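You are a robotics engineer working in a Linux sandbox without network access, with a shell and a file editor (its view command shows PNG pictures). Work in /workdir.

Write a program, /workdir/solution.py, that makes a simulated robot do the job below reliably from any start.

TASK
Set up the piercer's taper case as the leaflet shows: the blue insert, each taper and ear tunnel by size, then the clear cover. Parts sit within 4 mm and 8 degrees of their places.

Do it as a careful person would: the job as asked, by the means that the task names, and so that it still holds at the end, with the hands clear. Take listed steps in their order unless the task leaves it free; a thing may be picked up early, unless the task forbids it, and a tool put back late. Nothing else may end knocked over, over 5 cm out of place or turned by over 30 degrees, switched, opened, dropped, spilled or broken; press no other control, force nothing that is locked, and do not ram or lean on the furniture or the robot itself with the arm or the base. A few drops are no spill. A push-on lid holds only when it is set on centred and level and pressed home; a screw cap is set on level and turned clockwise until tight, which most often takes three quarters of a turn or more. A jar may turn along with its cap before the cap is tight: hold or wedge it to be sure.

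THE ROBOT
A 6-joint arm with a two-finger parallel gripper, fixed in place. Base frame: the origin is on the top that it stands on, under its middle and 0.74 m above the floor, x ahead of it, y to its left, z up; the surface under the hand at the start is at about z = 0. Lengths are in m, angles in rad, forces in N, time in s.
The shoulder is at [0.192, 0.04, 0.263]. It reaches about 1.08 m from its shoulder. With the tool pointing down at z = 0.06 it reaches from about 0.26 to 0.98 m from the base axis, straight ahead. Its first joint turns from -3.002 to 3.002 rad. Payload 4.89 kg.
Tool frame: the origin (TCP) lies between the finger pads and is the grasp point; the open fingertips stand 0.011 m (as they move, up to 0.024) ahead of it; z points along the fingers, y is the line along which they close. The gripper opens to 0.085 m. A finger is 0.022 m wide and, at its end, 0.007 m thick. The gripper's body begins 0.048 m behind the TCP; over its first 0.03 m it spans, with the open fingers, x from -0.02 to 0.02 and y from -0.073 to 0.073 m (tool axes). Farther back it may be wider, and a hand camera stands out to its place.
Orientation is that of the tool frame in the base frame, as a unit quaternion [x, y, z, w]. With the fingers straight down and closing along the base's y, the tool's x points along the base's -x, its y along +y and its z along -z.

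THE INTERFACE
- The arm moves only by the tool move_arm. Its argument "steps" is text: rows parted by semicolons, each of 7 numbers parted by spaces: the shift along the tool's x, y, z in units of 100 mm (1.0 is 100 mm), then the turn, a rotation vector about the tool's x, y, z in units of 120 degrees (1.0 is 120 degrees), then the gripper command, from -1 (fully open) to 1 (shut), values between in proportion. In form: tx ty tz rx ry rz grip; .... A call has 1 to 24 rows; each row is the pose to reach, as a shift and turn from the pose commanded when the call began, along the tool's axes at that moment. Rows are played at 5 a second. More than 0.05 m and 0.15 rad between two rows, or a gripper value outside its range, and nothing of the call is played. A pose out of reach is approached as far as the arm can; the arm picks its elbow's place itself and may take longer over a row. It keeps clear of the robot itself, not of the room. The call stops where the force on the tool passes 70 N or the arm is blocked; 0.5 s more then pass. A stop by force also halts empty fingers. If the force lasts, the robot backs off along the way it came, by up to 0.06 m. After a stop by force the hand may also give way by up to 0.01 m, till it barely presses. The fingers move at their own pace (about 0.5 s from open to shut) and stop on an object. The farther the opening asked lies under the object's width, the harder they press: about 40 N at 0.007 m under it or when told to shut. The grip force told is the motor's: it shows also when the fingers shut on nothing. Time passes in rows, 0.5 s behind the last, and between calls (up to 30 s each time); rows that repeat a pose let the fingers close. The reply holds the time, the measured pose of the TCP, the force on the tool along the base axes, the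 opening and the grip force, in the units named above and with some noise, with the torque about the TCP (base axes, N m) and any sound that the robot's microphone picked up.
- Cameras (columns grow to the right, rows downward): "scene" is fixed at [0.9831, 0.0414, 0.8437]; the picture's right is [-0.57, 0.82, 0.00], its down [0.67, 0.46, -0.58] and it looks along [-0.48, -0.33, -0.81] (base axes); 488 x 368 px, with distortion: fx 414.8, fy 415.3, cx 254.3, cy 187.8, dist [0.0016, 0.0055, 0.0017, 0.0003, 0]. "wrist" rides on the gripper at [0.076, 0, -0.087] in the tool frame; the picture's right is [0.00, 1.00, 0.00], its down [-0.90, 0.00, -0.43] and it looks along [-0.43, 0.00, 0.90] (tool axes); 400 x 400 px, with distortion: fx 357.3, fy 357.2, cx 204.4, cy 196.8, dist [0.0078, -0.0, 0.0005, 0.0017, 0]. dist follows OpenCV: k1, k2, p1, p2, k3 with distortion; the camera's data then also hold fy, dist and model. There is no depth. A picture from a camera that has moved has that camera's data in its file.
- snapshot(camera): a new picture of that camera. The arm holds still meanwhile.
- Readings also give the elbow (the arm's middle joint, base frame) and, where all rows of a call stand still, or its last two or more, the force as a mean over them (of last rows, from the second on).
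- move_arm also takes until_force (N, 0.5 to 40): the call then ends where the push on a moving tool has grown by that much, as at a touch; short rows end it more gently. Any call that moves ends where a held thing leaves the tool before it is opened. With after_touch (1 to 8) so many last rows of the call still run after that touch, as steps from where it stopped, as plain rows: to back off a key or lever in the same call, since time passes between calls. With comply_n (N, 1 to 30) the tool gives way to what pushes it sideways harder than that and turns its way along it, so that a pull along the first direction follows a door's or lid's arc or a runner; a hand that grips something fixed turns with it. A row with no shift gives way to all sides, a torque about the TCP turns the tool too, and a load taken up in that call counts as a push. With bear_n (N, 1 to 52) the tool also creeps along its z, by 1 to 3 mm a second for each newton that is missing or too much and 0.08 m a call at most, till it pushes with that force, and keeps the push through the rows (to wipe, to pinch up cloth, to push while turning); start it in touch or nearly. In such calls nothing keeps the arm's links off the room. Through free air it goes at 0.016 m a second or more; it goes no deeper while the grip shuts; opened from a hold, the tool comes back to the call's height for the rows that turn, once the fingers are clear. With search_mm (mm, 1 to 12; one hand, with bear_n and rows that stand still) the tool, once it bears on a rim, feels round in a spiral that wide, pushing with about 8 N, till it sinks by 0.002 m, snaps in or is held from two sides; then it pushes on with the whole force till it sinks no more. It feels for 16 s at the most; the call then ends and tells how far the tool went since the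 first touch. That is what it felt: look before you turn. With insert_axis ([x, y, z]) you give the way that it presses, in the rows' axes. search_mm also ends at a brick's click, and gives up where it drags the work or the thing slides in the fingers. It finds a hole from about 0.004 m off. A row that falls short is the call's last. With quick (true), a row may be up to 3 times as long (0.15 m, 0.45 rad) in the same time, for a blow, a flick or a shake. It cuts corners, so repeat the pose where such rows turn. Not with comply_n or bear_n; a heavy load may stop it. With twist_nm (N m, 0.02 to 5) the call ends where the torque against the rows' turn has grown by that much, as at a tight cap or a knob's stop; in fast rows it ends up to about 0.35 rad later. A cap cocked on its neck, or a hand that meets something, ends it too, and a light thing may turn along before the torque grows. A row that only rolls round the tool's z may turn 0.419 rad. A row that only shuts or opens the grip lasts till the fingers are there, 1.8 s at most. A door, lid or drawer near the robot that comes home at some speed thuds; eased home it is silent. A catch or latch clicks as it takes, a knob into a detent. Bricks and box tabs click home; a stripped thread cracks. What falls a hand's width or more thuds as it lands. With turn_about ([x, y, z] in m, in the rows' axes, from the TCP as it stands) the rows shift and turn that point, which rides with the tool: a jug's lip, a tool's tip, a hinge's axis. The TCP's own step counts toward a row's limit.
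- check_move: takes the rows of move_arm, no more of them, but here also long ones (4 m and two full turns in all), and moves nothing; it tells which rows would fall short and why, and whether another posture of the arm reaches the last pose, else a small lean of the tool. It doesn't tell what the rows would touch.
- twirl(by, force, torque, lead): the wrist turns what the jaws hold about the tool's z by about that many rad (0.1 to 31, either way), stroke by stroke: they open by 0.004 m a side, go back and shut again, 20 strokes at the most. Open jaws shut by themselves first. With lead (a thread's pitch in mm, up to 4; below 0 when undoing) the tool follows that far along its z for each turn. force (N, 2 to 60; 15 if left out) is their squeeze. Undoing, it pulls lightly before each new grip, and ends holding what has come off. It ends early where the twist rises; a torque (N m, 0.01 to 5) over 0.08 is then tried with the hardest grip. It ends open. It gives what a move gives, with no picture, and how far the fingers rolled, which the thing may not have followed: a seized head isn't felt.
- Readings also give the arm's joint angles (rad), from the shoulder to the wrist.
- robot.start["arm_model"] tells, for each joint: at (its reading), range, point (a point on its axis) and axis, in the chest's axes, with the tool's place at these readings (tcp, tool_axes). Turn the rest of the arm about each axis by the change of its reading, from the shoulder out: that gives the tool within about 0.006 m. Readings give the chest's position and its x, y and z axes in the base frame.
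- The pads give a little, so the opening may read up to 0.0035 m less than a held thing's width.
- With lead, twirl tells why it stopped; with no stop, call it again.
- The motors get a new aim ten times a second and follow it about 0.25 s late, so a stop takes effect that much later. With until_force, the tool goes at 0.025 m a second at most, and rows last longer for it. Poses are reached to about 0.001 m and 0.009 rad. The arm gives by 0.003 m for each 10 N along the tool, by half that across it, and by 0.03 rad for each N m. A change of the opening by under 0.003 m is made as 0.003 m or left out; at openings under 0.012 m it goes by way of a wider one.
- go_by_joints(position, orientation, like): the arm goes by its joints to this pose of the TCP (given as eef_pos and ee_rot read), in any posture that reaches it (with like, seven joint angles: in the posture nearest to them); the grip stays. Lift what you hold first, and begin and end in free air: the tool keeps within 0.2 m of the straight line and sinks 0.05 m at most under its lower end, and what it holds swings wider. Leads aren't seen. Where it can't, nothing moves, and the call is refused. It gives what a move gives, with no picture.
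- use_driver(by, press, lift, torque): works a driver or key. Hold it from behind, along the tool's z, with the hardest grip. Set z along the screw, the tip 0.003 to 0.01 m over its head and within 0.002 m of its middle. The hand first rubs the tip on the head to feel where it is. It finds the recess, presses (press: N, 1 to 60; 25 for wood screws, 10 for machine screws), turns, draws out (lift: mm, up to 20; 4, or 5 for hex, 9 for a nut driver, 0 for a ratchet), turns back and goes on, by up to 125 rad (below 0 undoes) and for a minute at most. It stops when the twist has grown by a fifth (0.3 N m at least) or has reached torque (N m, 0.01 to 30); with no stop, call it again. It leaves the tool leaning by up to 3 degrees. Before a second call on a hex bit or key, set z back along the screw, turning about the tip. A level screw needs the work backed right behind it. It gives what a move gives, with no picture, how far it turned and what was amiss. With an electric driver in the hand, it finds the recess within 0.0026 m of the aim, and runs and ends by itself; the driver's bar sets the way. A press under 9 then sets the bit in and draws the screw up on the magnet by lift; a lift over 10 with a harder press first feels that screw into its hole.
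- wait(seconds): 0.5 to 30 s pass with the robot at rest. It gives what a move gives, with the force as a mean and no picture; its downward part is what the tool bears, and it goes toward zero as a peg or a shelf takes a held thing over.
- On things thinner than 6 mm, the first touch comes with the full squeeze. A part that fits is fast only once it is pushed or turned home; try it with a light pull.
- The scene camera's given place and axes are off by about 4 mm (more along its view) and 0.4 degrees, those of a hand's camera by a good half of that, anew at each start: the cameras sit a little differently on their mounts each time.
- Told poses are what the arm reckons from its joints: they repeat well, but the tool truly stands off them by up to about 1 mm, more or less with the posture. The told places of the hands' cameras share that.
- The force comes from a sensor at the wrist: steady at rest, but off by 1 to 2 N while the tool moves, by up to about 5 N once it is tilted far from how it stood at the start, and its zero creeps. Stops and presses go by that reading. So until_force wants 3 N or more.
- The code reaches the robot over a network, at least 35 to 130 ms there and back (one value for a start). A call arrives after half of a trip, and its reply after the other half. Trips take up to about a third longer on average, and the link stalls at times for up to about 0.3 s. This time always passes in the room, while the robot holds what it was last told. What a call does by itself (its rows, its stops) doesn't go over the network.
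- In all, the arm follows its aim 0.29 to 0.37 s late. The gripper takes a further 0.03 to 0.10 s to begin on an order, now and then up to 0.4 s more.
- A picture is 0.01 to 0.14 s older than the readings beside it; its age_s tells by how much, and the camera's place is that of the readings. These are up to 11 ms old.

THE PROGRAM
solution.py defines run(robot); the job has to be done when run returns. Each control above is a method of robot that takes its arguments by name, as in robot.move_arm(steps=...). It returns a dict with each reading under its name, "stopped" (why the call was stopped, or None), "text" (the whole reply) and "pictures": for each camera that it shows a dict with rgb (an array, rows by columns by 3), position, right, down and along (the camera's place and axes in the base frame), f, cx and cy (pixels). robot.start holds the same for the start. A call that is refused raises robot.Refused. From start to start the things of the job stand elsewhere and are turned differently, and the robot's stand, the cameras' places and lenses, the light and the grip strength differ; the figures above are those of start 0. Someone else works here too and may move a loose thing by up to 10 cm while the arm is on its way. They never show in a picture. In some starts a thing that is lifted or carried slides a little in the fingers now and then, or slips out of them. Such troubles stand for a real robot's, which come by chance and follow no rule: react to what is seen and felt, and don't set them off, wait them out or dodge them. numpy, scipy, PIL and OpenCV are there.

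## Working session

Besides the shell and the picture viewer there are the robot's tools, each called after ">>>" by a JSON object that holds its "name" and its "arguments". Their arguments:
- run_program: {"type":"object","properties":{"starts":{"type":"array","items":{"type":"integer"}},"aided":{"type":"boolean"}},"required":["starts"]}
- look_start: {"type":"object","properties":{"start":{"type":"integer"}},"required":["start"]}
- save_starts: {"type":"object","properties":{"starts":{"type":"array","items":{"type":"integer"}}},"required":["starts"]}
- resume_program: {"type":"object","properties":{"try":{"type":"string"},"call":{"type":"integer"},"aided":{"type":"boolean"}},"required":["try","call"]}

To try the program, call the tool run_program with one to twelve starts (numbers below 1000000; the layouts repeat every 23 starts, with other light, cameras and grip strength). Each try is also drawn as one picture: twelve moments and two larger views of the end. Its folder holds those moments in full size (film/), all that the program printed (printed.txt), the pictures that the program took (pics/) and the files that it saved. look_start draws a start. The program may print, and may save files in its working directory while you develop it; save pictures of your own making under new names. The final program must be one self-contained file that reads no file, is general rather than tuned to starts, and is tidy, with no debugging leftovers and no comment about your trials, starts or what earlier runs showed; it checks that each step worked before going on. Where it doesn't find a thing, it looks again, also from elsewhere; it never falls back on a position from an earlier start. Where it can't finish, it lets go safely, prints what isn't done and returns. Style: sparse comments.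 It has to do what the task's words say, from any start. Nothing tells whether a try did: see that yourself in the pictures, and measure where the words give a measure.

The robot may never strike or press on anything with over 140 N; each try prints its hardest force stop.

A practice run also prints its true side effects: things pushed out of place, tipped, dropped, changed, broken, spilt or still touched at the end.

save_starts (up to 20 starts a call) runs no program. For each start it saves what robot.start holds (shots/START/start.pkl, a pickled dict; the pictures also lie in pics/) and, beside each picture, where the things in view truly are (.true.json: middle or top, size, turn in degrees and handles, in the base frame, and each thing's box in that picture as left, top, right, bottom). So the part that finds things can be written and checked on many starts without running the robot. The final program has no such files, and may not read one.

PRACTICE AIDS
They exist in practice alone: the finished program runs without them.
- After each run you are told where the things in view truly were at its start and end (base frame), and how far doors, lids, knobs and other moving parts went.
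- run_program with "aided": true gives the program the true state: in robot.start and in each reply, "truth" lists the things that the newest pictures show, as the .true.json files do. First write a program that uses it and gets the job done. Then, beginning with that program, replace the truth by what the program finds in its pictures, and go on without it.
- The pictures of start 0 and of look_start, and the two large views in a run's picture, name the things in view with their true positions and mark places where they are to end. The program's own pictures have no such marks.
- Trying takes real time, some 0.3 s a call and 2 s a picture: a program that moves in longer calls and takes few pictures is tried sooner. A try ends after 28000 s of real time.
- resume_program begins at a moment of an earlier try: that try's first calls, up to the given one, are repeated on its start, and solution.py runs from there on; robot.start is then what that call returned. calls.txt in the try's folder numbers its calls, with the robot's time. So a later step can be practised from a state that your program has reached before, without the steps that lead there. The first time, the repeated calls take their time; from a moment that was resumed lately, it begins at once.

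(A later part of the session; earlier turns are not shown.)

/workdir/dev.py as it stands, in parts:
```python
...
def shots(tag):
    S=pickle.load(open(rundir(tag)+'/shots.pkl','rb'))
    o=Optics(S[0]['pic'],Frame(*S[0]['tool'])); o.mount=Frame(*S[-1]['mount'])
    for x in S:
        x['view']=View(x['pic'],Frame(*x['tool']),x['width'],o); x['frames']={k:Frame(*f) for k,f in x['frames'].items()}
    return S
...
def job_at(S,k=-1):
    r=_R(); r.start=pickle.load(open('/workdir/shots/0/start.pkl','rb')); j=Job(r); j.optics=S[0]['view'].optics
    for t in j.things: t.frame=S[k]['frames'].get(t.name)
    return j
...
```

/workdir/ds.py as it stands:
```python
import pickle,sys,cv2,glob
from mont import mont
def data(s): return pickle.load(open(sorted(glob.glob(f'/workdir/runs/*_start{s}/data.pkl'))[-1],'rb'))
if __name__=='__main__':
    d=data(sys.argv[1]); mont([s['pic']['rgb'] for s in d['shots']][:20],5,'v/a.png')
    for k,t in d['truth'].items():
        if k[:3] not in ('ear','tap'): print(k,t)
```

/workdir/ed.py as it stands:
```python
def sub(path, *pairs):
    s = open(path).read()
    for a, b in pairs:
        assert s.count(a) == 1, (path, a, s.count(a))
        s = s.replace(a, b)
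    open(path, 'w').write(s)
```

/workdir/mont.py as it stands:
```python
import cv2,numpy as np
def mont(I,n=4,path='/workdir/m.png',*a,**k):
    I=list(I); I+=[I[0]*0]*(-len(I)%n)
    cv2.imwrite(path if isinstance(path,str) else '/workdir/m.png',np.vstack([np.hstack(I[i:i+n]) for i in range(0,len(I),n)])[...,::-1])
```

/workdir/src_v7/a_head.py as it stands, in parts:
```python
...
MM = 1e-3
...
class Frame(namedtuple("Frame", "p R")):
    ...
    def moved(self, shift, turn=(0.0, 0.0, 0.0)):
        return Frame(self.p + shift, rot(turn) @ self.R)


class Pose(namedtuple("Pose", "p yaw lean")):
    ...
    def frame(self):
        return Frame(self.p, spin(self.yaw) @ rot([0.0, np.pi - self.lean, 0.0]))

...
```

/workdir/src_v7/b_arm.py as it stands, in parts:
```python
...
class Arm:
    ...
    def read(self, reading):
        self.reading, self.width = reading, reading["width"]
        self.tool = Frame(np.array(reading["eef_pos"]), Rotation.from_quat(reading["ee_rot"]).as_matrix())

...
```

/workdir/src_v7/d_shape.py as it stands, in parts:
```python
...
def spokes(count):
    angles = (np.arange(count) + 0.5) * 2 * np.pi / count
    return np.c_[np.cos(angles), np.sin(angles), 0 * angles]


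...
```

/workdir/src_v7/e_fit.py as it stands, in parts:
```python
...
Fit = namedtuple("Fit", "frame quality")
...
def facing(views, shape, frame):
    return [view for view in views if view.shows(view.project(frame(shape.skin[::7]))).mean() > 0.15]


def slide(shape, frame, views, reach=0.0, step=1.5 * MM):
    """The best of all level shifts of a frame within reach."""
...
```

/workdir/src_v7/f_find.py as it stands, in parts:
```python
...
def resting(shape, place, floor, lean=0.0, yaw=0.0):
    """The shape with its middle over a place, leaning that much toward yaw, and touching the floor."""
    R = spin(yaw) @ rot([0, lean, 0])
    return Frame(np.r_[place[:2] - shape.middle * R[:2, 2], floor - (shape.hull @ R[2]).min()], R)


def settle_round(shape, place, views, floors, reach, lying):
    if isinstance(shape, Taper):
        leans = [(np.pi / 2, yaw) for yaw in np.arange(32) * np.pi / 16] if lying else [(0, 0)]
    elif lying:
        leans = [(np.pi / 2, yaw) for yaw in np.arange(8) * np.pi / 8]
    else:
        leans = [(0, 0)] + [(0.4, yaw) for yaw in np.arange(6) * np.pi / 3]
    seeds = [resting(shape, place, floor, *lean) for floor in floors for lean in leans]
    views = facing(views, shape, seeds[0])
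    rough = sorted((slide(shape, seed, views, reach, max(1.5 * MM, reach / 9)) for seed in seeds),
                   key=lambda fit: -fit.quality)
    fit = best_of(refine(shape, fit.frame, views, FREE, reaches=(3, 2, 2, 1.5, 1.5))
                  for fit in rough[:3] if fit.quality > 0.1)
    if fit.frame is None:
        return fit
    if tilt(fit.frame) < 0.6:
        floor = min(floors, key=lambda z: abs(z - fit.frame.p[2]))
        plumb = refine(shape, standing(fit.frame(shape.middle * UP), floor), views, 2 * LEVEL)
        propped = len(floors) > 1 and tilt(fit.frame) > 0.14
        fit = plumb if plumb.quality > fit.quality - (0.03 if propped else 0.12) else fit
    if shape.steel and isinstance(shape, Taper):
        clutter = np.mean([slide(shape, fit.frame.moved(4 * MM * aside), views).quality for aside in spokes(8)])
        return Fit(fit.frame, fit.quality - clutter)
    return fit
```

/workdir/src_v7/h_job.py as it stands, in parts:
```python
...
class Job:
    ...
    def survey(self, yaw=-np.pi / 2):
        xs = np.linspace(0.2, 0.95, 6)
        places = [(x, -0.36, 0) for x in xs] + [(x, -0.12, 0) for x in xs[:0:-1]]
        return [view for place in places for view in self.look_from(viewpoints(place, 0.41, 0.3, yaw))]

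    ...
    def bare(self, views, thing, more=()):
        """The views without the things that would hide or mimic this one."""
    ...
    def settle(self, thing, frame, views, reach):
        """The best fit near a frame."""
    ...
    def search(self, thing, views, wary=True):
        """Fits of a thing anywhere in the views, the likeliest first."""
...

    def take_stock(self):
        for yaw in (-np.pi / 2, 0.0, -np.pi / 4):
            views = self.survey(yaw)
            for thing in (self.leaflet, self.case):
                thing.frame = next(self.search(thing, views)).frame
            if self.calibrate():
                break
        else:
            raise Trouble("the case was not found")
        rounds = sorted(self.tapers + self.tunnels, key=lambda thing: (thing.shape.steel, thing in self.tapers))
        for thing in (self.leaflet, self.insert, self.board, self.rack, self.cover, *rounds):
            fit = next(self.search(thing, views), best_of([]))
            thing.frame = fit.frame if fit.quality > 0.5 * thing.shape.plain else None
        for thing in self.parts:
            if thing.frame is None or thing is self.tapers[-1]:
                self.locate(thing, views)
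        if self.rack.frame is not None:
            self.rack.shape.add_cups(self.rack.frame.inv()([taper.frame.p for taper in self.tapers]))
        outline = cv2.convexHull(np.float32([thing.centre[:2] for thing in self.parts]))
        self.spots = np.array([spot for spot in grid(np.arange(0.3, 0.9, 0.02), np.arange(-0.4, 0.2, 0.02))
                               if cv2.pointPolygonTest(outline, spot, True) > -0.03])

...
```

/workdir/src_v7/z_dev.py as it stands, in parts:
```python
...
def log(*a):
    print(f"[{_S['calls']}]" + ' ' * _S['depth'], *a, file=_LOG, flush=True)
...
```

```bash
cd /workdir && cat > t37.py <<'EOF'
from dev import *
import re
out=[]
for d in sorted(glob.glob('runs/0[23]*/log.txt')):
    if not re.search('/(020|023|028|031|036)_',d): continue
    L=[]
    for l in open(d):
        m=re.search(r'\[(\d+)\] +settle 20 mm ear tunnel q (\S+) \((.*?)\) tilt (\d+) err \[(.*?)\]',l)
        if m and float(m.group(2))>.3 and (float(m.group(2))<.62): L.append((int(m.group(1)),float(m.group(2)),np.array(m.group(3).split(','),float)*MM,int(m.group(4)),np.linalg.norm(np.array(m.group(5).split(),float)[:2])))
    if not L: continue
    X=shots(d.split('/')[1])
    for call,q,c,tl,e in L:
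        k=[i for i,x in enumerate(X) if x['call']<=call][-1]
        j=job_at(X,k); t=j.tunnels[-1]; t.attempts=1
        V=j.bare([x['view'] for x in X[k-2:k+1]],t)
        g=resting(t.shape,c,0,np.radians(tl))
        fit=j.settle(t,g,V,4*MM)
        if fit.frame is None: continue
        V=facing(V,t.shape,fit.frame)
        cl=[[slide(t.shape,fit.frame.moved(r*MM*a),V).quality for a in spokes(8)] for r in (3,5,8)]
        per=[slide(t.shape,fit.frame,[v]).quality for v in V]
        out.append((e<4,d[5:17],call,tl,q,fit.quality,np.mean(cl,1),np.max(cl,1),np.array(per)))
for o in sorted(out,key=lambda o:(o[0],o[5])): print(*o[:5],f'{o[5]:.2f}',*o[6:])
EOF
python3 t37.py
```

```text
False 036_start139 613 23 0.33 0.30 [0.2  0.17 0.17] [0.27 0.25 0.21] [0.19 0.11 0.38]
False 028_start93/ 754 23 0.33 0.31 [0.21 0.18 0.16] [0.28 0.25 0.21] [0.4  0.09 0.25]
False 023_start76/ 984 91 0.36 0.32 [0.3  0.26 0.21] [0.34 0.34 0.28] [0.18 0.24 0.31]
False 036_start139 699 25 0.33 0.32 [0.27 0.25 0.25] [0.3 0.3 0.3] [0.25 0.25 0.31]
False 036_start139 560 95 0.32 0.32 [0.17 0.14 0.13] [0.29 0.27 0.27] [0.11 0.5  0.22]
False 023_start76/ 929 0 0.32 0.33 [0.27 0.25 0.25] [0.29 0.29 0.3 ] [0.36 0.21 0.26]
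False 036_start139 687 83 0.35 0.33 [0.24 0.21 0.19] [0.34 0.35 0.33] [0.38 0.09 0.37]
False 036_start139 542 23 0.33 0.33 [0.25 0.22 0.23] [0.31 0.3  0.35] [0.32 0.21 0.26]
False 036_start139 493 26 0.34 0.34 [0.26 0.26 0.26] [0.33 0.34 0.32] [0.27 0.24 0.35]
False 036_start139 693 21 0.33 0.34 [0.28 0.26 0.24] [0.33 0.32 0.33] [0.31 0.27 0.3 ]
False 028_start93/ 684 86 0.35 0.34 [0.21 0.15 0.11] [0.32 0.28 0.22] [0.12 0.39 0.37]
False 023_start76/ 941 17 0.34 0.34 [0.26 0.24 0.21] [0.3  0.28 0.27] [0.3  0.22 0.36]
False 023_start76/ 549 28 0.35 0.36 [0.28 0.27 0.25] [0.31 0.34 0.3 ] [0.32 0.22 0.37]
False 036_start139 627 87 0.39 0.38 [0.29 0.26 0.23] [0.39 0.38 0.36] [0.33 0.49 0.17]
False 023_start76/ 714 89 0.38 0.40 [0.36 0.32 0.28] [0.4  0.39 0.38] [0.23 0.42 0.38]
False 023_start76/ 1015 87 0.35 0.40 [0.36 0.33 0.27] [0.45 0.43 0.39] [0.33 0.4  0.25]
False 023_start76/ 823 88 0.35 0.43 [0.36 0.31 0.25] [0.46 0.41 0.35] [0.37 0.44 0.23]
False 036_start139 499 91 0.44 0.44 [0.2  0.19 0.19] [0.44 0.45 0.47] [0.52 0.13 0.47]
False 023_start76/ 720 83 0.37 0.45 [0.34 0.32 0.28] [0.4  0.37 0.32] [0.46 0.54 0.17]
False 036_start139 619 83 0.49 0.48 [0.34 0.25 0.21] [0.54 0.51 0.41] [0.18 0.46 0.61]
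False 036_start139 511 91 0.51 0.51 [0.27 0.29 0.28] [0.5 0.5 0.5] [0.55 0.24 0.53]
False 036_start139 526 92 0.52 0.52 [0.28 0.28 0.27] [0.51 0.5  0.49] [0.55 0.23 0.56]
False 023_start76/ 515 88 0.45 0.53 [0.24 0.22 0.2 ] [0.41 0.33 0.28] [0.4  0.56 0.4 ]
False 036_start139 645 84 0.44 0.57 [0.33 0.2  0.09] [0.51 0.34 0.2 ] [0.59 0.56 0.3 ]
True 023_start76/ 726 30 0.33 0.33 [0.22 0.2  0.19] [0.25 0.26 0.21] [0.24 0.27 0.34]
True 023_start70/ 490 86 0.36 0.35 [0.26 0.23 0.2 ] [0.32 0.31 0.26] [0.38 0.24 0.3 ]
True 023_start76/ 586 87 0.43 0.38 [0.21 0.19 0.16] [0.37 0.38 0.29] [0.38 0.33 0.28]
True 023_start76/ 847 91 0.4 0.40 [0.24 0.18 0.14] [0.35 0.3  0.24] [0.47 0.27 0.3 ]
True 023_start76/ 641 88 0.42 0.43 [0.23 0.17 0.14] [0.37 0.32 0.26] [0.52 0.34 0.26]
True 023_start76/ 786 88 0.43 0.43 [0.22 0.18 0.15] [0.37 0.32 0.26] [0.51 0.28 0.33]
True 023_start76/ 1039 92 0.5 0.43 [0.24 0.17 0.14] [0.37 0.33 0.24] [0.5  0.3  0.32]
True 023_start76/ 665 93 0.47 0.44 [0.24 0.2  0.18] [0.4  0.34 0.25] [0.4  0.46 0.27]
True 023_start76/ 1002 97 0.46 0.46 [0.24 0.21 0.19] [0.4  0.38 0.29] [0.39 0.48 0.32]
True 023_start76/ 610 88 0.47 0.46 [0.23 0.19 0.18] [0.4  0.4  0.24] [0.4  0.43 0.38]
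True 023_start76/ 810 87 0.48 0.48 [0.23 0.19 0.17] [0.4  0.4  0.22] [0.43 0.45 0.36]
True 023_start76/ 696 92 0.47 0.48 [0.23 0.18 0.14] [0.39 0.33 0.25] [0.53 0.34 0.35]
True 023_start76/ 935 90 0.48 0.48 [0.22 0.18 0.17] [0.4  0.39 0.23] [0.37 0.46 0.42]
True 023_start76/ 768 88 0.48 0.48 [0.23 0.18 0.17] [0.4  0.39 0.22] [0.42 0.44 0.38]
True 023_start76/ 990 90 0.48 0.48 [0.22 0.18 0.17] [0.4  0.39 0.23] [0.35 0.47 0.43]
True 023_start76/ 871 87 0.49 0.49 [0.23 0.19 0.17] [0.38 0.38 0.23] [0.42 0.45 0.4 ]
True 023_start76/ 889 87 0.41 0.49 [0.24 0.18 0.14] [0.43 0.36 0.27] [0.55 0.34 0.36]
True 023_start76/ 653 91 0.52 0.52 [0.24 0.19 0.18] [0.46 0.4  0.25] [0.43 0.51 0.4 ]
True 023_start76/ 509 91 0.44 0.52 [0.25 0.23 0.2 ] [0.41 0.35 0.3 ] [0.4  0.56 0.39]
True 023_start76/ 598 90 0.52 0.52 [0.24 0.19 0.18] [0.45 0.41 0.25] [0.45 0.5  0.4 ]
True 023_start76/ 623 86 0.52 0.53 [0.23 0.2  0.19] [0.45 0.38 0.27] [0.45 0.5  0.42]
True 023_start76/ 798 90 0.52 0.53 [0.25 0.18 0.18] [0.43 0.38 0.24] [0.45 0.5  0.42]
True 023_start76/ 708 90 0.45 0.53 [0.24 0.19 0.18] [0.44 0.38 0.23] [0.45 0.49 0.43]
True 023_start76/ 678 88 0.53 0.53 [0.23 0.2  0.19] [0.44 0.41 0.29] [0.45 0.51 0.43]
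True 023_start76/ 901 90 0.44 0.53 [0.24 0.19 0.18] [0.44 0.4  0.25] [0.45 0.52 0.42]
True 023_start76/ 859 91 0.53 0.53 [0.25 0.19 0.18] [0.45 0.39 0.24] [0.46 0.52 0.41]
True 023_start76/ 1021 88 0.54 0.54 [0.23 0.2  0.19] [0.45 0.41 0.28] [0.42 0.51 0.46]
True 023_start76/ 829 88 0.54 0.54 [0.23 0.2  0.19] [0.45 0.41 0.28] [0.43 0.51 0.46]
True 023_start76/ 755 89 0.54 0.54 [0.23 0.19 0.19] [0.46 0.42 0.27] [0.42 0.52 0.46]
True 023_start89/ 453 26 0.55 0.55 [0.33 0.28 0.22] [0.37 0.3  0.25] [0.42 0.66 0.36]
True 023_start76/ 567 89 0.56 0.56 [0.26 0.19 0.18] [0.43 0.38 0.27] [0.44 0.57 0.44]
True 023_start76/ 555 92 0.58 0.58 [0.26 0.2  0.18] [0.41 0.39 0.26] [0.47 0.55 0.48]
```

```bash
cd /workdir && sed -i 's/for a in spokes(8)\] for r in (3,5,8)\]/for a in spokes(16)] for r in (6,8,11)]/; s/<.62)/<.72)/' t37.py && python3 t37.py | awk '{print $1,$2,$3,$4,$6,$10,$11,$12,$13}' | tr -d '[]' | awk '{printf "%s %s %s tilt %s q %s -> %.2f %.2f %.2f\n",$1,$2,$3,$4,$5,$5-($6>.25?$6-.25:0),$5-($7>.25?$7-.25:0),$5-($8>.25?$8-.25:0)}' | awk 'NR<=38 || NR%4==0'
```

```text
False 036_start139 613 tilt 23 q 0.30 -> 0.30 0.30 0.30
False 028_start93/ 754 tilt 23 q 0.31 -> 0.31 0.31 0.31
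False 023_start76/ 984 tilt 91 q 0.32 -> 0.24 0.27 0.30
False 036_start139 699 tilt 25 q 0.32 -> 0.26 0.28 0.30
False 036_start139 560 tilt 95 q 0.32 -> 0.30 0.32 0.32
False 023_start76/ 929 tilt 0 q 0.33 -> 0.27 0.26 0.26
False 036_start139 687 tilt 83 q 0.33 -> 0.24 0.27 0.29
False 036_start139 542 tilt 23 q 0.33 -> 0.28 0.26 0.29
False 036_start139 493 tilt 26 q 0.34 -> 0.28 0.30 0.31
False 036_start139 693 tilt 21 q 0.34 -> 0.30 0.31 0.28
False 028_start93/ 684 tilt 86 q 0.34 -> 0.29 0.30 0.30
False 023_start76/ 941 tilt 17 q 0.34 -> 0.28 0.29 0.30
False 023_start76/ 549 tilt 28 q 0.36 -> 0.26 0.28 0.30
False 036_start139 627 tilt 87 q 0.38 -> 0.25 0.26 0.31
False 023_start76/ 714 tilt 89 q 0.40 -> 0.26 0.27 0.27
False 023_start76/ 1015 tilt 87 q 0.40 -> 0.26 0.26 0.27
False 023_start76/ 823 tilt 88 q 0.43 -> 0.21 0.23 0.23
False 036_start139 499 tilt 91 q 0.44 -> 0.23 0.21 0.24
False 023_start76/ 720 tilt 83 q 0.45 -> 0.32 0.32 0.30
False 036_start139 619 tilt 83 q 0.48 -> 0.22 0.20 0.19
False 036_start139 511 tilt 91 q 0.51 -> 0.25 0.26 0.29
False 036_start139 526 tilt 92 q 0.52 -> 0.26 0.31 0.36
False 023_start76/ 515 tilt 88 q 0.53 -> 0.38 0.40 0.48
False 036_start139 645 tilt 84 q 0.57 -> 0.30 0.35 0.52
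True 023_start76/ 726 tilt 30 q 0.33 -> 0.32 0.33 0.33
True 023_start70/ 490 tilt 86 q 0.35 -> 0.27 0.29 0.31
True 023_start76/ 586 tilt 87 q 0.38 -> 0.32 0.38 0.38
True 023_start76/ 847 tilt 91 q 0.40 -> 0.32 0.36 0.38
True 023_start76/ 641 tilt 88 q 0.43 -> 0.36 0.38 0.41
True 023_start76/ 786 tilt 88 q 0.43 -> 0.36 0.40 0.43
True 023_start76/ 1039 tilt 92 q 0.43 -> 0.34 0.39 0.40
True 023_start76/ 665 tilt 93 q 0.44 -> 0.27 0.31 0.36
True 023_start76/ 1002 tilt 97 q 0.46 -> 0.30 0.34 0.40
True 023_start76/ 610 tilt 88 q 0.46 -> 0.32 0.43 0.45
True 023_start76/ 810 tilt 87 q 0.48 -> 0.35 0.46 0.48
True 023_start76/ 696 tilt 92 q 0.48 -> 0.38 0.41 0.45
True 023_start76/ 935 tilt 90 q 0.48 -> 0.38 0.45 0.48
True 023_start76/ 768 tilt 88 q 0.48 -> 0.35 0.46 0.47
True 023_start76/ 871 tilt 87 q 0.49 -> 0.36 0.47 0.48
True 023_start76/ 598 tilt 90 q 0.52 -> 0.39 0.47 0.52
True 023_start76/ 678 tilt 88 q 0.53 -> 0.40 0.46 0.52
True 023_start76/ 829 tilt 88 q 0.54 -> 0.41 0.47 0.54
True 023_start76/ 555 tilt 92 q 0.58 -> 0.45 0.47 0.54
True 036_start145 454 tilt 19 q 0.68 -> 0.63 0.67 0.68
True 023_start76/ 478 tilt 19 q 0.69 -> 0.60 0.64 0.69
True 028_start99/ 438 tilt 19 q 0.71 -> 0.63 0.68 0.71
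True 028_start92/ 438 tilt 0 q 0.71 -> 0.61 0.66 0.68
```

```bash
cd /workdir && python3 - <<'EOF'
from ed import sub
sub('src/f_find.py',
('''    if shape.steel and isinstance(shape, Taper):
        clutter = np.mean([slide(shape, fit.frame.moved(4 * MM * aside), views).quality for aside in spokes(8)])
        return Fit(fit.frame, fit.quality - clutter)
    return fit
''','''    return Fit(fit.frame, fit.quality - clutter(shape, fit.frame, views)) if shape.steel else fit
'''),
('''def settle_round(''','''def clutter(shape, frame, views):
    """Steel has no colour to tell it by, so a fit counts less where the shape would fit beside it too."""
    def beside(distance):
        return [slide(shape, frame.moved(distance * aside), views).quality for aside in spokes(16)]

    return np.mean(beside(4 * MM)) if isinstance(shape, Taper) else max(0, max(beside(8 * MM)) - 0.25)


def settle_round('''))
sub('src/h_job.py',
('''        places = [(x, -0.36, 0) for x in xs] + [(x, -0.12, 0) for x in xs[:0:-1]]
''','''        places = [(x, y, 0) for y, row in ((-0.36, xs), (-0.12, xs[:0:-1]), (0.08, xs[1:-1])) for x in row]
'''),
('''            if thing.frame is None or thing is self.tapers[-1]:
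''','''            if thing.frame is None or thing.shape.steel:
'''))
EOF
./build.sh; python3 - <<'EOF'
import re
s=open('/workdir/src/h_job.py').read()
i=s.index('def take_stock'); print(s[i:i+1500])
EOF
```

```text
1668 solution.py
def take_stock(self):
        for yaw in (-np.pi / 2, 0.0, -np.pi / 4):
            views = self.survey(yaw)
            for thing in (self.leaflet, self.case):
                thing.frame = next(self.search(thing, views)).frame
            if self.calibrate():
                break
        else:
            raise Trouble("the case was not found")
        rounds = sorted(self.tapers + self.tunnels, key=lambda thing: (thing.shape.steel, thing in self.tapers))
        for thing in (self.leaflet, self.insert, self.board, self.rack, self.cover, *rounds):
            fit = next(self.search(thing, views), best_of([]))
            thing.frame = fit.frame if fit.quality > 0.5 * thing.shape.plain else None
        for thing in self.parts:
            if thing.frame is None or thing.shape.steel:
                self.locate(thing, views)
        if self.rack.frame is not None:
            self.rack.shape.add_cups(self.rack.frame.inv()([taper.frame.p for taper in self.tapers]))
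        outline = cv2.convexHull(np.float32([thing.centre[:2] for thing in self.parts]))
        self.spots = np.array([spot for spot in grid(np.arange(0.3, 0.9, 0.02), np.arange(-0.4, 0.2, 0.02))
                               if cv2.pointPolygonTest(outline, spot, True) > -0.03])

    def calibrate(self):
        place, views = self.case.frame.p, []
        for turn, z in ((-2.4, 0.15), (-0.8, 0.15), (0.8, 0.15), (2.4, 0.15), (2.4, 0.125)):
            views += self.look_from((abs(off), Pose(place + z * UP, slac
```

>>> {"name": "run_program", "arguments": {"starts": [151,152,153,154,155,156,157,158,159,160,161,162], "aided": true}}

```text
start 151: the program ran to its end; ended at 1050 s after 550 calls; force stops 0; side effects: none; picture: runs/037_start151/film.png
truly, at the start (base frame, m): taper case middle [0.616, -0.19, 0.007], turned 179.0 degrees; taper insert middle [0.651, -0.338, 0.008], turned -26.0 degrees; taper middle [0.877, -0.246, 0.041], turned 167.0 degrees; ear tunnel middle [0.335, -0.199, 0.014], turned -52.0 degrees; taper middle [0.81, -0.29, 0.042], turned 167.0 degrees; ear tunnel middle [0.422, -0.174, 0.014], turned 76.0 degrees; taper middle [0.919, -0.315, 0.044], turned 167.0 degrees; ear tunnel middle [0.274, -0.279, 0.008], turned 167.0 degrees; taper middle [0.932, -0.258, 0.045], turned 167.0 degrees; ear tunnel middle [0.301, -0.184, 0.014], turned 64.0 degrees; taper middle [0.864, -0.302, 0.047], turned 167.0 degrees; ear tunnel middle [0.459, -0.204, 0.012], turned 152.0 degrees; taper middle [0.751, -0.031, 0.042], turned -7.0 degrees; ear tunnel middle [0.35, -0.126, 0.014], turned 12.0 degrees; case cover middle [0.342, -0.39, 0.058], turned -166.0 degrees
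truly, at the end (base frame, m): taper case middle [0.62, -0.19, 0.007], turned 178.0 degrees; taper insert middle [0.619, -0.213, 0.012], turned 178.0 degrees; taper middle [0.707, -0.216, 0.039], turned 46.0 degrees; ear tunnel middle [0.708, -0.169, 0.012], turned 37.0 degrees; taper middle [0.675, -0.214, 0.04], turned 46.0 degrees; ear tunnel middle [0.676, -0.167, 0.012], turned 20.0 degrees; taper middle [0.641, -0.213, 0.042], turned 135.0 degrees; ear tunnel middle [0.642, -0.167, 0.012], turned -143.0 degrees; taper middle [0.605, -0.212, 0.043], turned 104.0 degrees; ear tunnel middle [0.608, -0.166, 0.012], turned 62.0 degrees; taper middle [0.57, -0.211, 0.045], turned -104.0 degrees; ear tunnel middle [0.572, -0.165, 0.012], turned -132.0 degrees; taper middle [0.532, -0.21, 0.046], turned 81.0 degrees; ear tunnel middle [0.534, -0.164, 0.012], turned 86.0 degrees; case cover middle [0.621, -0.19, 0.062], turned 178.0 degrees; drying rack middle [0.871, -0.274, 0.009], turned 167.0 degrees
The case is set up.

start 152: the program ran to its end; ended at 1020 s after 524 calls; force stops 0; side effects: none; picture: runs/037_start152/film.png
truly, at the start (base frame, m): taper case middle [0.579, -0.074, 0.007], turned -65.0 degrees; taper insert middle [0.551, -0.333, 0.008], turned -30.0 degrees; taper middle [0.842, -0.175, 0.041], turned 177.0 degrees; ear tunnel middle [0.339, -0.242, 0.014], turned -169.0 degrees; taper middle [0.783, -0.229, 0.042], turned 177.0 degrees; ear tunnel middle [0.435, -0.036, 0.008], turned -107.0 degrees; taper middle [0.894, -0.236, 0.044], turned 177.0 degrees; ear tunnel middle [0.265, -0.061, 0.008], turned -115.0 degrees; taper middle [0.898, -0.178, 0.045], turned 177.0 degrees; ear tunnel middle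 [0.286, -0.253, 0.014], turned -169.0 degrees; taper middle [0.838, -0.232, 0.047], turned 177.0 degrees; ear tunnel middle [0.403, -0.229, 0.014], turned 144.0 degrees; taper middle [0.74, -0.073, 0.042], turned -96.0 degrees; ear tunnel middle [0.357, -0.02, 0.008], turned 37.0 degrees; case cover middle [0.267, -0.399, 0.058], turned 179.0 degrees; leaflet middle [0.693, -0.53, 0.133], turned 179.0 degrees
truly, at the end (base frame, m): taper case middle [0.58, -0.075, 0.007], turned -65.0 degrees; taper insert middle [0.6, -0.066, 0.012], turned -65.0 degrees; taper middle [0.563, 0.014, 0.039], turned 82.0 degrees; ear tunnel middle [0.521, -0.005, 0.012], turned -174.0 degrees; taper middle [0.577, -0.016, 0.04], turned 82.0 degrees; ear tunnel middle [0.534, -0.035, 0.012], turned -125.0 degrees; taper middle [0.591, -0.047, 0.042], turned -98.0 degrees; ear tunnel middle [0.549, -0.065, 0.012], turned 141.0 degrees; taper middle [0.605, -0.078, 0.043], turned -98.0 degrees; ear tunnel middle [0.564, -0.097, 0.012], turned -149.0 degrees; taper middle [0.621, -0.11, 0.045], turned -98.0 degrees; ear tunnel middle [0.579, -0.13, 0.012], turned 114.0 degrees; taper middle [0.637, -0.144, 0.046], turned 169.0 degrees; ear tunnel middle [0.595, -0.163, 0.012], turned 67.0 degrees; case cover middle [0.58, -0.076, 0.062], turned 115.0 degrees; drying rack middle [0.84, -0.203, 0.009], turned 177.0 degrees
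The case is set up.

start 153: the program ran to its end; ended at 1227 s after 638 calls; force stops 0; side effects: none; picture: runs/037_start153/film.png
truly, at the start (base frame, m): taper case middle [0.616, -0.164, 0.007], turned 92.0 degrees; taper insert middle [0.646, -0.329, 0.008], turned 0.0 degrees; taper middle [0.932, -0.189, 0.041], turned 177.0 degrees; ear tunnel middle [0.509, -0.282, 0.008], turned 40.0 degrees; taper middle [0.873, -0.244, 0.042], turned 177.0 degrees; ear tunnel middle [0.497, -0.163, 0.01], turned -23.0 degrees; taper middle [0.984, -0.251, 0.044], turned 177.0 degrees; taper middle [0.988, -0.193, 0.045], turned 177.0 degrees; taper middle [0.929, -0.247, 0.047], turned 177.0 degrees; ear tunnel middle [0.473, -0.211, 0.014], turned -58.0 degrees; taper middle [0.843, -0.126, 0.042], turned 117.0 degrees; ear tunnel middle [0.41, -0.146, 0.012], turned 113.0 degrees; case cover middle [0.443, -0.464, 0.058], turned 93.0 degrees; drip board middle [0.412, -0.206, 0.003], turned -174.0 degrees
truly, at the end (base frame, m): taper case middle [0.615, -0.161, 0.007], turned 92.0 degrees; taper insert middle [0.594, -0.163, 0.012], turned 92.0 degrees; taper middle [0.596, -0.25, 0.039], turned -121.0 degrees; ear tunnel middle [0.642, -0.248, 0.012], turned -152.0 degrees; taper middle [0.596, -0.219, 0.04], turned -91.0 degrees; ear tunnel middle [0.641, -0.217, 0.012], turned 135.0 degrees; taper middle [0.594, -0.184, 0.042], turned 74.0 degrees; ear tunnel middle [0.64, -0.183, 0.012], turned 81.0 degrees; taper middle [0.593, -0.15, 0.043], turned 119.0 degrees; ear tunnel middle [0.638, -0.148, 0.012], turned -90.0 degrees; taper middle [0.591, -0.114, 0.045], turned 89.0 degrees; ear tunnel middle [0.637, -0.111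, 0.012], turned -56.0 degrees; taper middle [0.59, -0.077, 0.046], turned -151.0 degrees; ear tunnel middle [0.636, -0.074, 0.012], turned -142.0 degrees; case cover middle [0.614, -0.16, 0.062], turned 92.0 degrees; drip board middle [0.411, -0.206, 0.003], turned -174.0 degrees
The case is set up.

start 154: the program ran to its end; ended at 1102 s after 578 calls; force stops 0; side effects: none; picture: runs/037_start154/film.png
truly, at the start (base frame, m): taper case middle [0.564, -0.11, 0.007], turned -89.0 degrees; taper insert middle [0.585, -0.341, 0.008], turned 168.0 degrees; taper middle [0.858, -0.295, 0.041], turned 157.0 degrees; ear tunnel middle [0.35, -0.189, 0.014], turned 76.0 degrees; taper middle [0.784, -0.327, 0.042], turned 157.0 degrees; ear tunnel middle [0.383, -0.079, 0.007], turned 0.0 degrees; taper middle [0.887, -0.371, 0.044], turned 157.0 degrees; ear tunnel middle [0.306, -0.272, 0.008], turned -12.0 degrees; taper middle [0.909, -0.317, 0.045], turned 157.0 degrees; ear tunnel middle [0.288, -0.161, 0.014], turned 46.0 degrees; taper middle [0.835, -0.349, 0.047], turned 157.0 degrees; ear tunnel middle [0.415, -0.177, 0.014], turned 176.0 degrees; taper middle [0.733, -0.122, 0.042], turned 28.0 degrees; ear tunnel middle [0.351, -0.088, 0.013], turned -149.0 degrees; case cover middle [0.309, -0.367, 0.058], turned 1.0 degrees; drip board middle [0.363, -0.146, 0.003], turned 176.0 degrees
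truly, at the end (base frame, m): taper case middle [0.564, -0.11, 0.007], turned -89.0 degrees; taper insert middle [0.587, -0.11, 0.012], turned -89.0 degrees; taper middle [0.584, -0.022, 0.039], turned -126.0 degrees; ear tunnel middle [0.537, -0.023, 0.012], turned 46.0 degrees; taper middle [0.585, -0.054, 0.04], turned -112.0 degrees; ear tunnel middle [0.539, -0.055, 0.012], turned 80.0 degrees; taper middle [0.586, -0.088, 0.042], turned 53.0 degrees; ear tunnel middle [0.539, -0.089, 0.012], turned 53.0 degrees; taper middle [0.586, -0.123, 0.043], turned -112.0 degrees; ear tunnel middle [0.54, -0.124, 0.012], turned -28.0 degrees; taper middle [0.587, -0.159, 0.045], turned 68.0 degrees; ear tunnel middle [0.541, -0.16, 0.012], turned -156.0 degrees; taper middle [0.589, -0.197, 0.046], turned 120.0 degrees; ear tunnel middle [0.542, -0.197, 0.012], turned -14.0 degrees; case cover middle [0.564, -0.11, 0.062], turned -88.0 degrees; drip board middle [0.363, -0.146, 0.003], turned 176.0 degrees
The case is set up.

start 155: the program ran to its end; ended at 1031 s after 530 calls; force stops 0; side effects: none; picture: runs/037_start155/film.png
truly, at the start (base frame, m): taper case middle [0.645, -0.21, 0.007], turned 171.0 degrees; taper insert middle [0.641, -0.356, 0.008], turned -177.0 degrees; taper middle [0.923, -0.178, 0.041], turned 148.0 degrees; ear tunnel middle [0.41, -0.228, 0.014], turned -180.0 degrees; taper middle [0.845, -0.197, 0.042], turned 148.0 degrees; ear tunnel middle [0.47, -0.092, 0.008], turned -87.0 degrees; taper middle [0.939, -0.257, 0.044], turned 148.0 degrees; ear tunnel middle [0.353, -0.058, 0.008], turned -98.0 degrees; taper middle [0.97, -0.208, 0.045], turned 148.0 degrees; ear tunnel middle [0.3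, -0.175, 0.008], turned 57.0 degrees; taper middle [0.892, -0.227, 0.047], turned 148.0 degrees; ear tunnel middle [0.463, -0.263, 0.011], turned -122.0 degrees; taper middle [0.857, -0.131, 0.048], turned 23.0 degrees; ear tunnel middle [0.393, -0.035, 0.008], turned 21.0 degrees; case cover middle [0.399, -0.403, 0.058], turned 178.0 degrees
truly, at the end (base frame, m): taper case middle [0.643, -0.211, 0.007], turned 172.0 degrees; taper insert middle [0.641, -0.232, 0.012], turned 172.0 degrees; taper middle [0.729, -0.245, 0.039], turned 34.0 degrees; ear tunnel middle [0.735, -0.2, 0.012], turned 8.0 degrees; taper middle [0.697, -0.24, 0.04], turned 34.0 degrees; ear tunnel middle [0.702, -0.195, 0.012], turned -80.0 degrees; taper middle [0.663, -0.236, 0.042], turned 124.0 degrees; ear tunnel middle [0.669, -0.19, 0.012], turned -32.0 degrees; taper middle [0.628, -0.23, 0.043], turned 110.0 degrees; ear tunnel middle [0.635, -0.185, 0.012], turned 163.0 degrees; taper middle [0.592, -0.225, 0.045], turned -116.0 degrees; ear tunnel middle [0.599, -0.18, 0.012], turned 17.0 degrees; taper middle [0.556, -0.22, 0.046], turned 120.0 degrees; ear tunnel middle [0.562, -0.174, 0.012], turned 62.0 degrees; case cover middle [0.642, -0.211, 0.062], turned 171.0 degrees; drying rack middle [0.908, -0.203, 0.009], turned 148.0 degrees
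The case is set up.

start 156: the program ran to its end; ended at 180 s after 102 calls; force stops 0; side effects: none; picture: runs/037_start156/film.png
truly, at the start (base frame, m): taper case middle [0.709, -0.142, 0.007], turned 1.0 degrees; taper insert middle [0.687, -0.3, 0.008], turned -176.0 degrees; taper middle [0.944, -0.213, 0.041], turned 179.0 degrees; ear tunnel middle [0.562, -0.201, 0.008], turned 158.0 degrees; taper middle [0.887, -0.27, 0.042], turned 179.0 degrees; ear tunnel middle [0.533, -0.272, 0.008], turned -163.0 degrees; taper middle [0.999, -0.272, 0.044], turned 179.0 degrees; ear tunnel middle [0.34, -0.066, 0.008], turned 20.0 degrees; taper middle [1.0, -0.214, 0.045], turned 179.0 degrees; ear tunnel middle [0.379, -0.197, 0.011], turned 19.0 degrees; taper middle [0.943, -0.271, 0.047], turned 179.0 degrees; ear tunnel middle [0.47, -0.199, 0.011], turned -171.0 degrees; taper middle [0.926, -0.112, 0.042], turned -3.0 degrees; ear tunnel middle [0.403, -0.146, 0.014], turned -121.0 degrees; case cover middle [0.421, -0.386, 0.058], turned -13.0 degrees; drip board middle [0.421, -0.138, 0.003], turned 178.0 degrees
truly, at the end (base frame, m): taper case middle [0.709, -0.142, 0.007], turned 1.0 degrees; taper insert middle [0.687, -0.3, 0.008], turned -176.0 degrees; taper middle [0.944, -0.213, 0.041], turned 179.0 degrees; ear tunnel middle [0.562, -0.201, 0.008], turned 158.0 degrees; taper middle [0.887, -0.27, 0.042], turned 179.0 degrees; ear tunnel middle [0.533, -0.272, 0.008], turned -163.0 degrees; taper middle [0.999, -0.272, 0.044], turned 179.0 degrees; taper middle [1.0, -0.214, 0.045], turned 179.0 degrees; taper middle [0.943, -0.271, 0.047], turned 179.0 degrees; ear tunnel middle [0.47, -0.199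, 0.011], turned -171.0 degrees; taper middle [0.926, -0.112, 0.042], turned -3.0 degrees; case cover middle [0.421, -0.386, 0.058], turned -13.0 degrees
Stopped: the 10 mm taper was not found.
Not in place: insert, 10 mm taper, 12 mm taper, 14 mm taper, 16 mm taper, 18 mm taper, 20 mm taper, 10 mm ear tunnel, 12 mm ear tunnel, 14 mm ear tunnel, 16 mm ear tunnel, 18 mm ear tunnel, 20 mm ear tunnel, cover

start 157: the program ran to its end; ended at 973 s after 512 calls; force stops 0; side effects: none; picture: runs/037_start157/film.png
truly, at the start (base frame, m): taper case middle [0.648, -0.152, 0.007], turned -60.0 degrees; taper insert middle [0.621, -0.341, 0.008], turned -177.0 degrees; taper middle [0.883, -0.207, 0.041], turned 171.0 degrees; ear tunnel middle [0.413, -0.256, 0.014], turned 179.0 degrees; taper middle [0.818, -0.255, 0.042], turned 171.0 degrees; ear tunnel middle [0.501, -0.16, 0.008], turned -110.0 degrees; taper middle [0.929, -0.273, 0.044], turned 171.0 degrees; ear tunnel middle [0.385, -0.127, 0.008], turned -158.0 degrees; taper middle [0.938, -0.216, 0.045], turned 171.0 degrees; ear tunnel middle [0.39, -0.261, 0.014], turned 46.0 degrees; taper middle [0.874, -0.264, 0.047], turned 171.0 degrees; ear tunnel middle [0.504, -0.231, 0.008], turned -107.0 degrees; taper middle [0.878, -0.135, 0.042], turned -74.0 degrees; ear tunnel middle [0.473, -0.106, 0.008], turned 64.0 degrees; case cover middle [0.349, -0.354, 0.058], turned 179.0 degrees; drip board middle [0.413, -0.229, 0.003], turned 179.0 degrees
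truly, at the end (base frame, m): taper case middle [0.649, -0.151, 0.007], turned -60.0 degrees; taper insert middle [0.667, -0.139, 0.012], turned -60.0 degrees; taper middle [0.623, -0.063, 0.039], turned 83.0 degrees; ear tunnel middle [0.584, -0.087, 0.012], turned -70.0 degrees; taper middle [0.639, -0.091, 0.04], turned -99.0 degrees; ear tunnel middle [0.599, -0.115, 0.012], turned 81.0 degrees; taper middle [0.655, -0.12, 0.042], turned -99.0 degrees; ear tunnel middle [0.617, -0.144, 0.012], turned 148.0 degrees; taper middle [0.674, -0.151, 0.043], turned -99.0 degrees; ear tunnel middle [0.634, -0.174, 0.012], turned 136.0 degrees; taper middle [0.691, -0.182, 0.045], turned -99.0 degrees; ear tunnel middle [0.653, -0.204, 0.012], turned -112.0 degrees; taper middle [0.71, -0.215, 0.046], turned 16.0 degrees; ear tunnel middle [0.671, -0.237, 0.012], turned 65.0 degrees; case cover middle [0.649, -0.152, 0.062], turned 120.0 degrees; drying rack middle [0.878, -0.236, 0.009], turned 171.0 degrees
The case is set up.

start 158: the program ran to its end; ended at 1062 s after 557 calls; force stops 0; side effects: none; picture: runs/037_start158/film.png
truly, at the start (base frame, m): taper case middle [0.497, -0.137, 0.007], turned -83.0 degrees; taper insert middle [0.493, -0.33, 0.008], turned 169.0 degrees; taper middle [0.802, -0.242, 0.041], turned 143.0 degrees; ear tunnel middle [0.198, -0.279, 0.014], turned -167.0 degrees; taper middle [0.722, -0.255, 0.042], turned 143.0 degrees; ear tunnel middle [0.366, -0.132, 0.008], turned -16.0 degrees; taper middle [0.811, -0.322, 0.044], turned 143.0 degrees; ear tunnel middle [0.174, -0.218, 0.011], turned -1.0 degrees; taper middle [0.847, -0.276, 0.045], turned 143.0 degrees; ear tunnel middle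 [0.136, -0.287, 0.008], turned 145.0 degrees; taper middle [0.767, -0.288, 0.047], turned 143.0 degrees; ear tunnel middle [0.304, -0.255, 0.014], turned -94.0 degrees; taper middle [0.6, -0.034, 0.042], turned 64.0 degrees; ear tunnel middle [0.251, -0.194, 0.012], turned -156.0 degrees; case cover middle [0.248, -0.42, 0.058], turned -179.0 degrees
truly, at the end (base frame, m): taper case middle [0.498, -0.137, 0.007], turned -82.0 degrees; taper insert middle [0.519, -0.134, 0.012], turned -82.0 degrees; taper middle [0.507, -0.047, 0.039], turned -134.0 degrees; ear tunnel middle [0.462, -0.053, 0.012], turned 170.0 degrees; taper middle [0.511, -0.078, 0.04], turned -135.0 degrees; ear tunnel middle [0.466, -0.085, 0.012], turned 0.0 degrees; taper middle [0.516, -0.113, 0.042], turned 44.0 degrees; ear tunnel middle [0.471, -0.118, 0.012], turned -146.0 degrees; taper middle [0.521, -0.147, 0.043], turned -135.0 degrees; ear tunnel middle [0.476, -0.153, 0.012], turned -176.0 degrees; taper middle [0.526, -0.183, 0.045], turned -135.0 degrees; ear tunnel middle [0.48, -0.189, 0.012], turned -126.0 degrees; taper middle [0.531, -0.219, 0.046], turned 147.0 degrees; ear tunnel middle [0.485, -0.226, 0.012], turned 162.0 degrees; case cover middle [0.497, -0.139, 0.062], turned 98.0 degrees; leaflet middle [0.684, -0.494, 0.133], turned -176.0 degrees
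The case is set up.

start 159: the program ran to its end; ended at 1019 s after 519 calls; force stops 0; side effects: none; picture: runs/037_start159/film.png
truly, at the start (base frame, m): taper case middle [0.609, -0.231, 0.007], turned -179.0 degrees; taper insert middle [0.595, -0.347, 0.008], turned -5.0 degrees; taper middle [0.874, -0.278, 0.041], turned 144.0 degrees; ear tunnel middle [0.38, -0.254, 0.014], turned 51.0 degrees; taper middle [0.795, -0.292, 0.042], turned 144.0 degrees; ear tunnel middle [0.585, -0.009, 0.008], turned -115.0 degrees; taper middle [0.885, -0.358, 0.044], turned 144.0 degrees; ear tunnel middle [0.32, -0.138, 0.008], turned -2.0 degrees; taper middle [0.919, -0.312, 0.045], turned 144.0 degrees; ear tunnel middle [0.213, -0.254, 0.008], turned 110.0 degrees; taper middle [0.84, -0.325, 0.047], turned 144.0 degrees; ear tunnel middle [0.417, -0.271, 0.014], turned -1.0 degrees; taper middle [0.662, -0.024, 0.042], turned -75.0 degrees; ear tunnel middle [0.451, -0.055, 0.008], turned -163.0 degrees; case cover middle [0.32, -0.363, 0.058], turned -178.0 degrees; drip board middle [0.354, -0.22, 0.003], turned 179.0 degrees
truly, at the end (base frame, m): taper case middle [0.609, -0.231, 0.007], turned -179.0 degrees; taper insert middle [0.61, -0.253, 0.012], turned -180.0 degrees; taper middle [0.698, -0.252, 0.039], turned -142.0 degrees; ear tunnel middle [0.697, -0.207, 0.012], turned 36.0 degrees; taper middle [0.666, -0.253, 0.04], turned -141.0 degrees; ear tunnel middle [0.665, -0.206, 0.012], turned -114.0 degrees; taper middle [0.631, -0.253, 0.042], turned -51.0 degrees; ear tunnel middle [0.631, -0.207, 0.012], turned -47.0 degrees; taper middle [0.597, -0.253, 0.043], turned -125.0 degrees; ear tunnel middle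 [0.596, -0.208, 0.012], turned 110.0 degrees; taper middle [0.56, -0.253, 0.045], turned -125.0 degrees; ear tunnel middle [0.56, -0.207, 0.012], turned -1.0 degrees; taper middle [0.523, -0.254, 0.046], turned 15.0 degrees; ear tunnel middle [0.523, -0.208, 0.012], turned -128.0 degrees; case cover middle [0.61, -0.231, 0.062], turned -180.0 degrees; drying rack middle [0.857, -0.302, 0.009], turned 144.0 degrees
The case is set up.

start 160: the program ran to its end; ended at 1226 s after 613 calls; force stops 0; side effects: none; picture: runs/037_start160/film.png
truly, at the start (base frame, m): taper case middle [0.684, -0.134, 0.007], turned 45.0 degrees; taper insert middle [0.692, -0.335, 0.008], turned 13.0 degrees; taper middle [0.923, -0.269, 0.041], turned -167.0 degrees; ear tunnel middle [0.46, -0.228, 0.014], turned -180.0 degrees; taper middle [0.882, -0.338, 0.042], turned -167.0 degrees; ear tunnel middle [0.499, -0.119, 0.008], turned -110.0 degrees; taper middle [0.991, -0.313, 0.044], turned -167.0 degrees; ear tunnel middle [0.412, -0.062, 0.008], turned 17.0 degrees; taper middle [0.978, -0.256, 0.045], turned -167.0 degrees; ear tunnel middle [0.386, -0.229, 0.014], turned -164.0 degrees; taper middle [0.936, -0.325, 0.047], turned -167.0 degrees; ear tunnel middle [0.514, -0.228, 0.014], turned -180.0 degrees; taper middle [0.864, -0.091, 0.042], turned 83.0 degrees; ear tunnel middle [0.513, -0.057, 0.008], turned 8.0 degrees; case cover middle [0.424, -0.334, 0.058], turned 178.0 degrees; drip board middle [0.46, -0.201, 0.003], turned -180.0 degrees
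truly, at the end (base frame, m): taper case middle [0.685, -0.134, 0.007], turned 45.0 degrees; taper insert middle [0.669, -0.119, 0.013], turned 45.0 degrees; taper middle [0.607, -0.181, 0.039], turned 77.0 degrees; ear tunnel middle [0.639, -0.213, 0.012], turned 28.0 degrees; taper middle [0.629, -0.159, 0.04], turned -106.0 degrees; ear tunnel middle [0.662, -0.191, 0.012], turned -154.0 degrees; taper middle [0.654, -0.134, 0.042], turned -1.0 degrees; ear tunnel middle [0.686, -0.167, 0.012], turned -36.0 degrees; taper middle [0.678, -0.11, 0.043], turned 29.0 degrees; ear tunnel middle [0.71, -0.143, 0.012], turned 53.0 degrees; taper middle [0.704, -0.084, 0.045], turned 103.0 degrees; ear tunnel middle [0.736, -0.118, 0.012], turned 49.0 degrees; taper middle [0.73, -0.058, 0.046], turned -7.0 degrees; ear tunnel middle [0.762, -0.091, 0.012], turned 12.0 degrees; case cover middle [0.684, -0.135, 0.062], turned -135.0 degrees; drying rack middle [0.93, -0.297, 0.009], turned -167.0 degrees
Trying again, as the insert does not stay in its place.
Trying again, as the load slipped.
The case is set up.

start 161: the program ran to its end; ended at 968 s after 528 calls; force stops 0; side effects: none; picture: runs/037_start161/film.png
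truly, at the start (base frame, m): taper case middle [0.568, -0.205, 0.007], turned 174.0 degrees; taper insert middle [0.554, -0.331, 0.008], turned 173.0 degrees; taper middle [0.826, -0.278, 0.041], turned 180.0 degrees; ear tunnel middle [0.316, -0.253, 0.014], turned 177.0 degrees; taper middle [0.77, -0.336, 0.042], turned 180.0 degrees; ear tunnel middle [0.391, -0.222, 0.014], turned 112.0 degrees; taper middle [0.882, -0.336, 0.044], turned 180.0 degrees; taper middle [0.882, -0.278, 0.045], turned 180.0 degrees; ear tunnel middle [0.253, -0.284, 0.011], turned -114.0 degrees; taper middle [0.826, -0.336, 0.047], turned 180.0 degrees; ear tunnel middle [0.398, -0.136, 0.008], turned -43.0 degrees; taper middle [0.607, -0.085, 0.042], turned 74.0 degrees; ear tunnel middle [0.431, -0.056, 0.008], turned -114.0 degrees; case cover middle [0.27, -0.367, 0.058], turned 179.0 degrees
truly, at the end (base frame, m): taper case middle [0.567, -0.205, 0.007], turned 174.0 degrees; taper insert middle [0.565, -0.226, 0.012], turned 174.0 degrees; taper middle [0.653, -0.235, 0.039], turned -51.0 degrees; ear tunnel middle [0.657, -0.189, 0.012], turned -23.0 degrees; taper middle [0.621, -0.232, 0.04], turned 129.0 degrees; ear tunnel middle [0.625, -0.186, 0.012], turned 132.0 degrees; taper middle [0.587, -0.229, 0.042], turned -51.0 degrees; ear tunnel middle [0.591, -0.183, 0.012], turned 33.0 degrees; taper middle [0.552, -0.225, 0.043], turned -95.0 degrees; ear tunnel middle [0.556, -0.179, 0.012], turned 9.0 degrees; taper middle [0.517, -0.221, 0.045], turned -96.0 degrees; ear tunnel middle [0.52, -0.176, 0.012], turned -74.0 degrees; taper middle [0.479, -0.218, 0.046], turned 158.0 degrees; ear tunnel middle [0.484, -0.172, 0.012], turned -85.0 degrees;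 case cover middle [0.568, -0.205, 0.062], turned 174.0 degrees; drying rack middle [0.826, -0.307, 0.009], turned 180.0 degrees
The case is set up.

start 162: the program ran to its end; ended at 1162 s after 593 calls; force stops 0; side effects: none; picture: runs/037_start162/film.png
truly, at the start (base frame, m): taper case middle [0.609, -0.06, 0.007], turned 108.0 degrees; taper insert middle [0.621, -0.285, 0.008], turned -169.0 degrees; taper middle [0.812, -0.139, 0.041], turned -179.0 degrees; ear tunnel middle [0.342, -0.169, 0.014], turned -160.0 degrees; taper middle [0.758, -0.199, 0.042], turned -179.0 degrees; ear tunnel middle [0.419, -0.096, 0.007], turned 103.0 degrees; taper middle [0.87, -0.196, 0.044], turned -179.0 degrees; ear tunnel middle [0.282, -0.166, 0.014], turned 156.0 degrees; taper middle [0.868, -0.138, 0.045], turned -179.0 degrees; ear tunnel middle [0.313, -0.227, 0.009], turned -168.0 degrees; taper middle [0.814, -0.197, 0.047], turned -179.0 degrees; ear tunnel middle [0.422, -0.175, 0.011], turned -67.0 degrees; taper middle [0.742, -0.052, 0.042], turned -178.0 degrees; ear tunnel middle [0.417, 0.065, 0.008], turned 105.0 degrees; case cover middle [0.333, -0.328, 0.058], turned 166.0 degrees; twine reel middle [0.24, -0.51, 0.03], turned 130.0 degrees
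truly, at the end (base frame, m): taper case middle [0.607, -0.056, 0.007], turned 108.0 degrees; taper insert middle [0.587, -0.063, 0.012], turned 108.0 degrees; taper middle [0.615, -0.147, 0.039], turned 65.0 degrees; ear tunnel middle [0.658, -0.132, 0.012], turned -7.0 degrees; taper middle [0.604, -0.116, 0.04], turned -83.0 degrees; ear tunnel middle [0.648, -0.101, 0.012], turned -143.0 degrees; taper middle [0.594, -0.084, 0.042], turned 65.0 degrees; ear tunnel middle [0.637, -0.07, 0.012], turned -111.0 degrees; taper middle [0.582, -0.051, 0.043], turned -85.0 degrees; ear tunnel middle [0.626, -0.036, 0.012], turned -60.0 degrees; taper middle [0.572, -0.017, 0.045], turned -85.0 degrees; ear tunnel middle [0.614, -0.002, 0.012], turned -7.0 degrees; taper middle [0.559, 0.019, 0.046], turned -83.0 degrees; ear tunnel middle [0.603, 0.034, 0.012], turned 144.0 degrees; case cover middle [0.608, -0.056, 0.062], turned 109.0 degrees; drying rack middle [0.813, -0.168, 0.009], turned -179.0 degrees
Trying again, as the insert is no longer where it was.
The case is set up.
```

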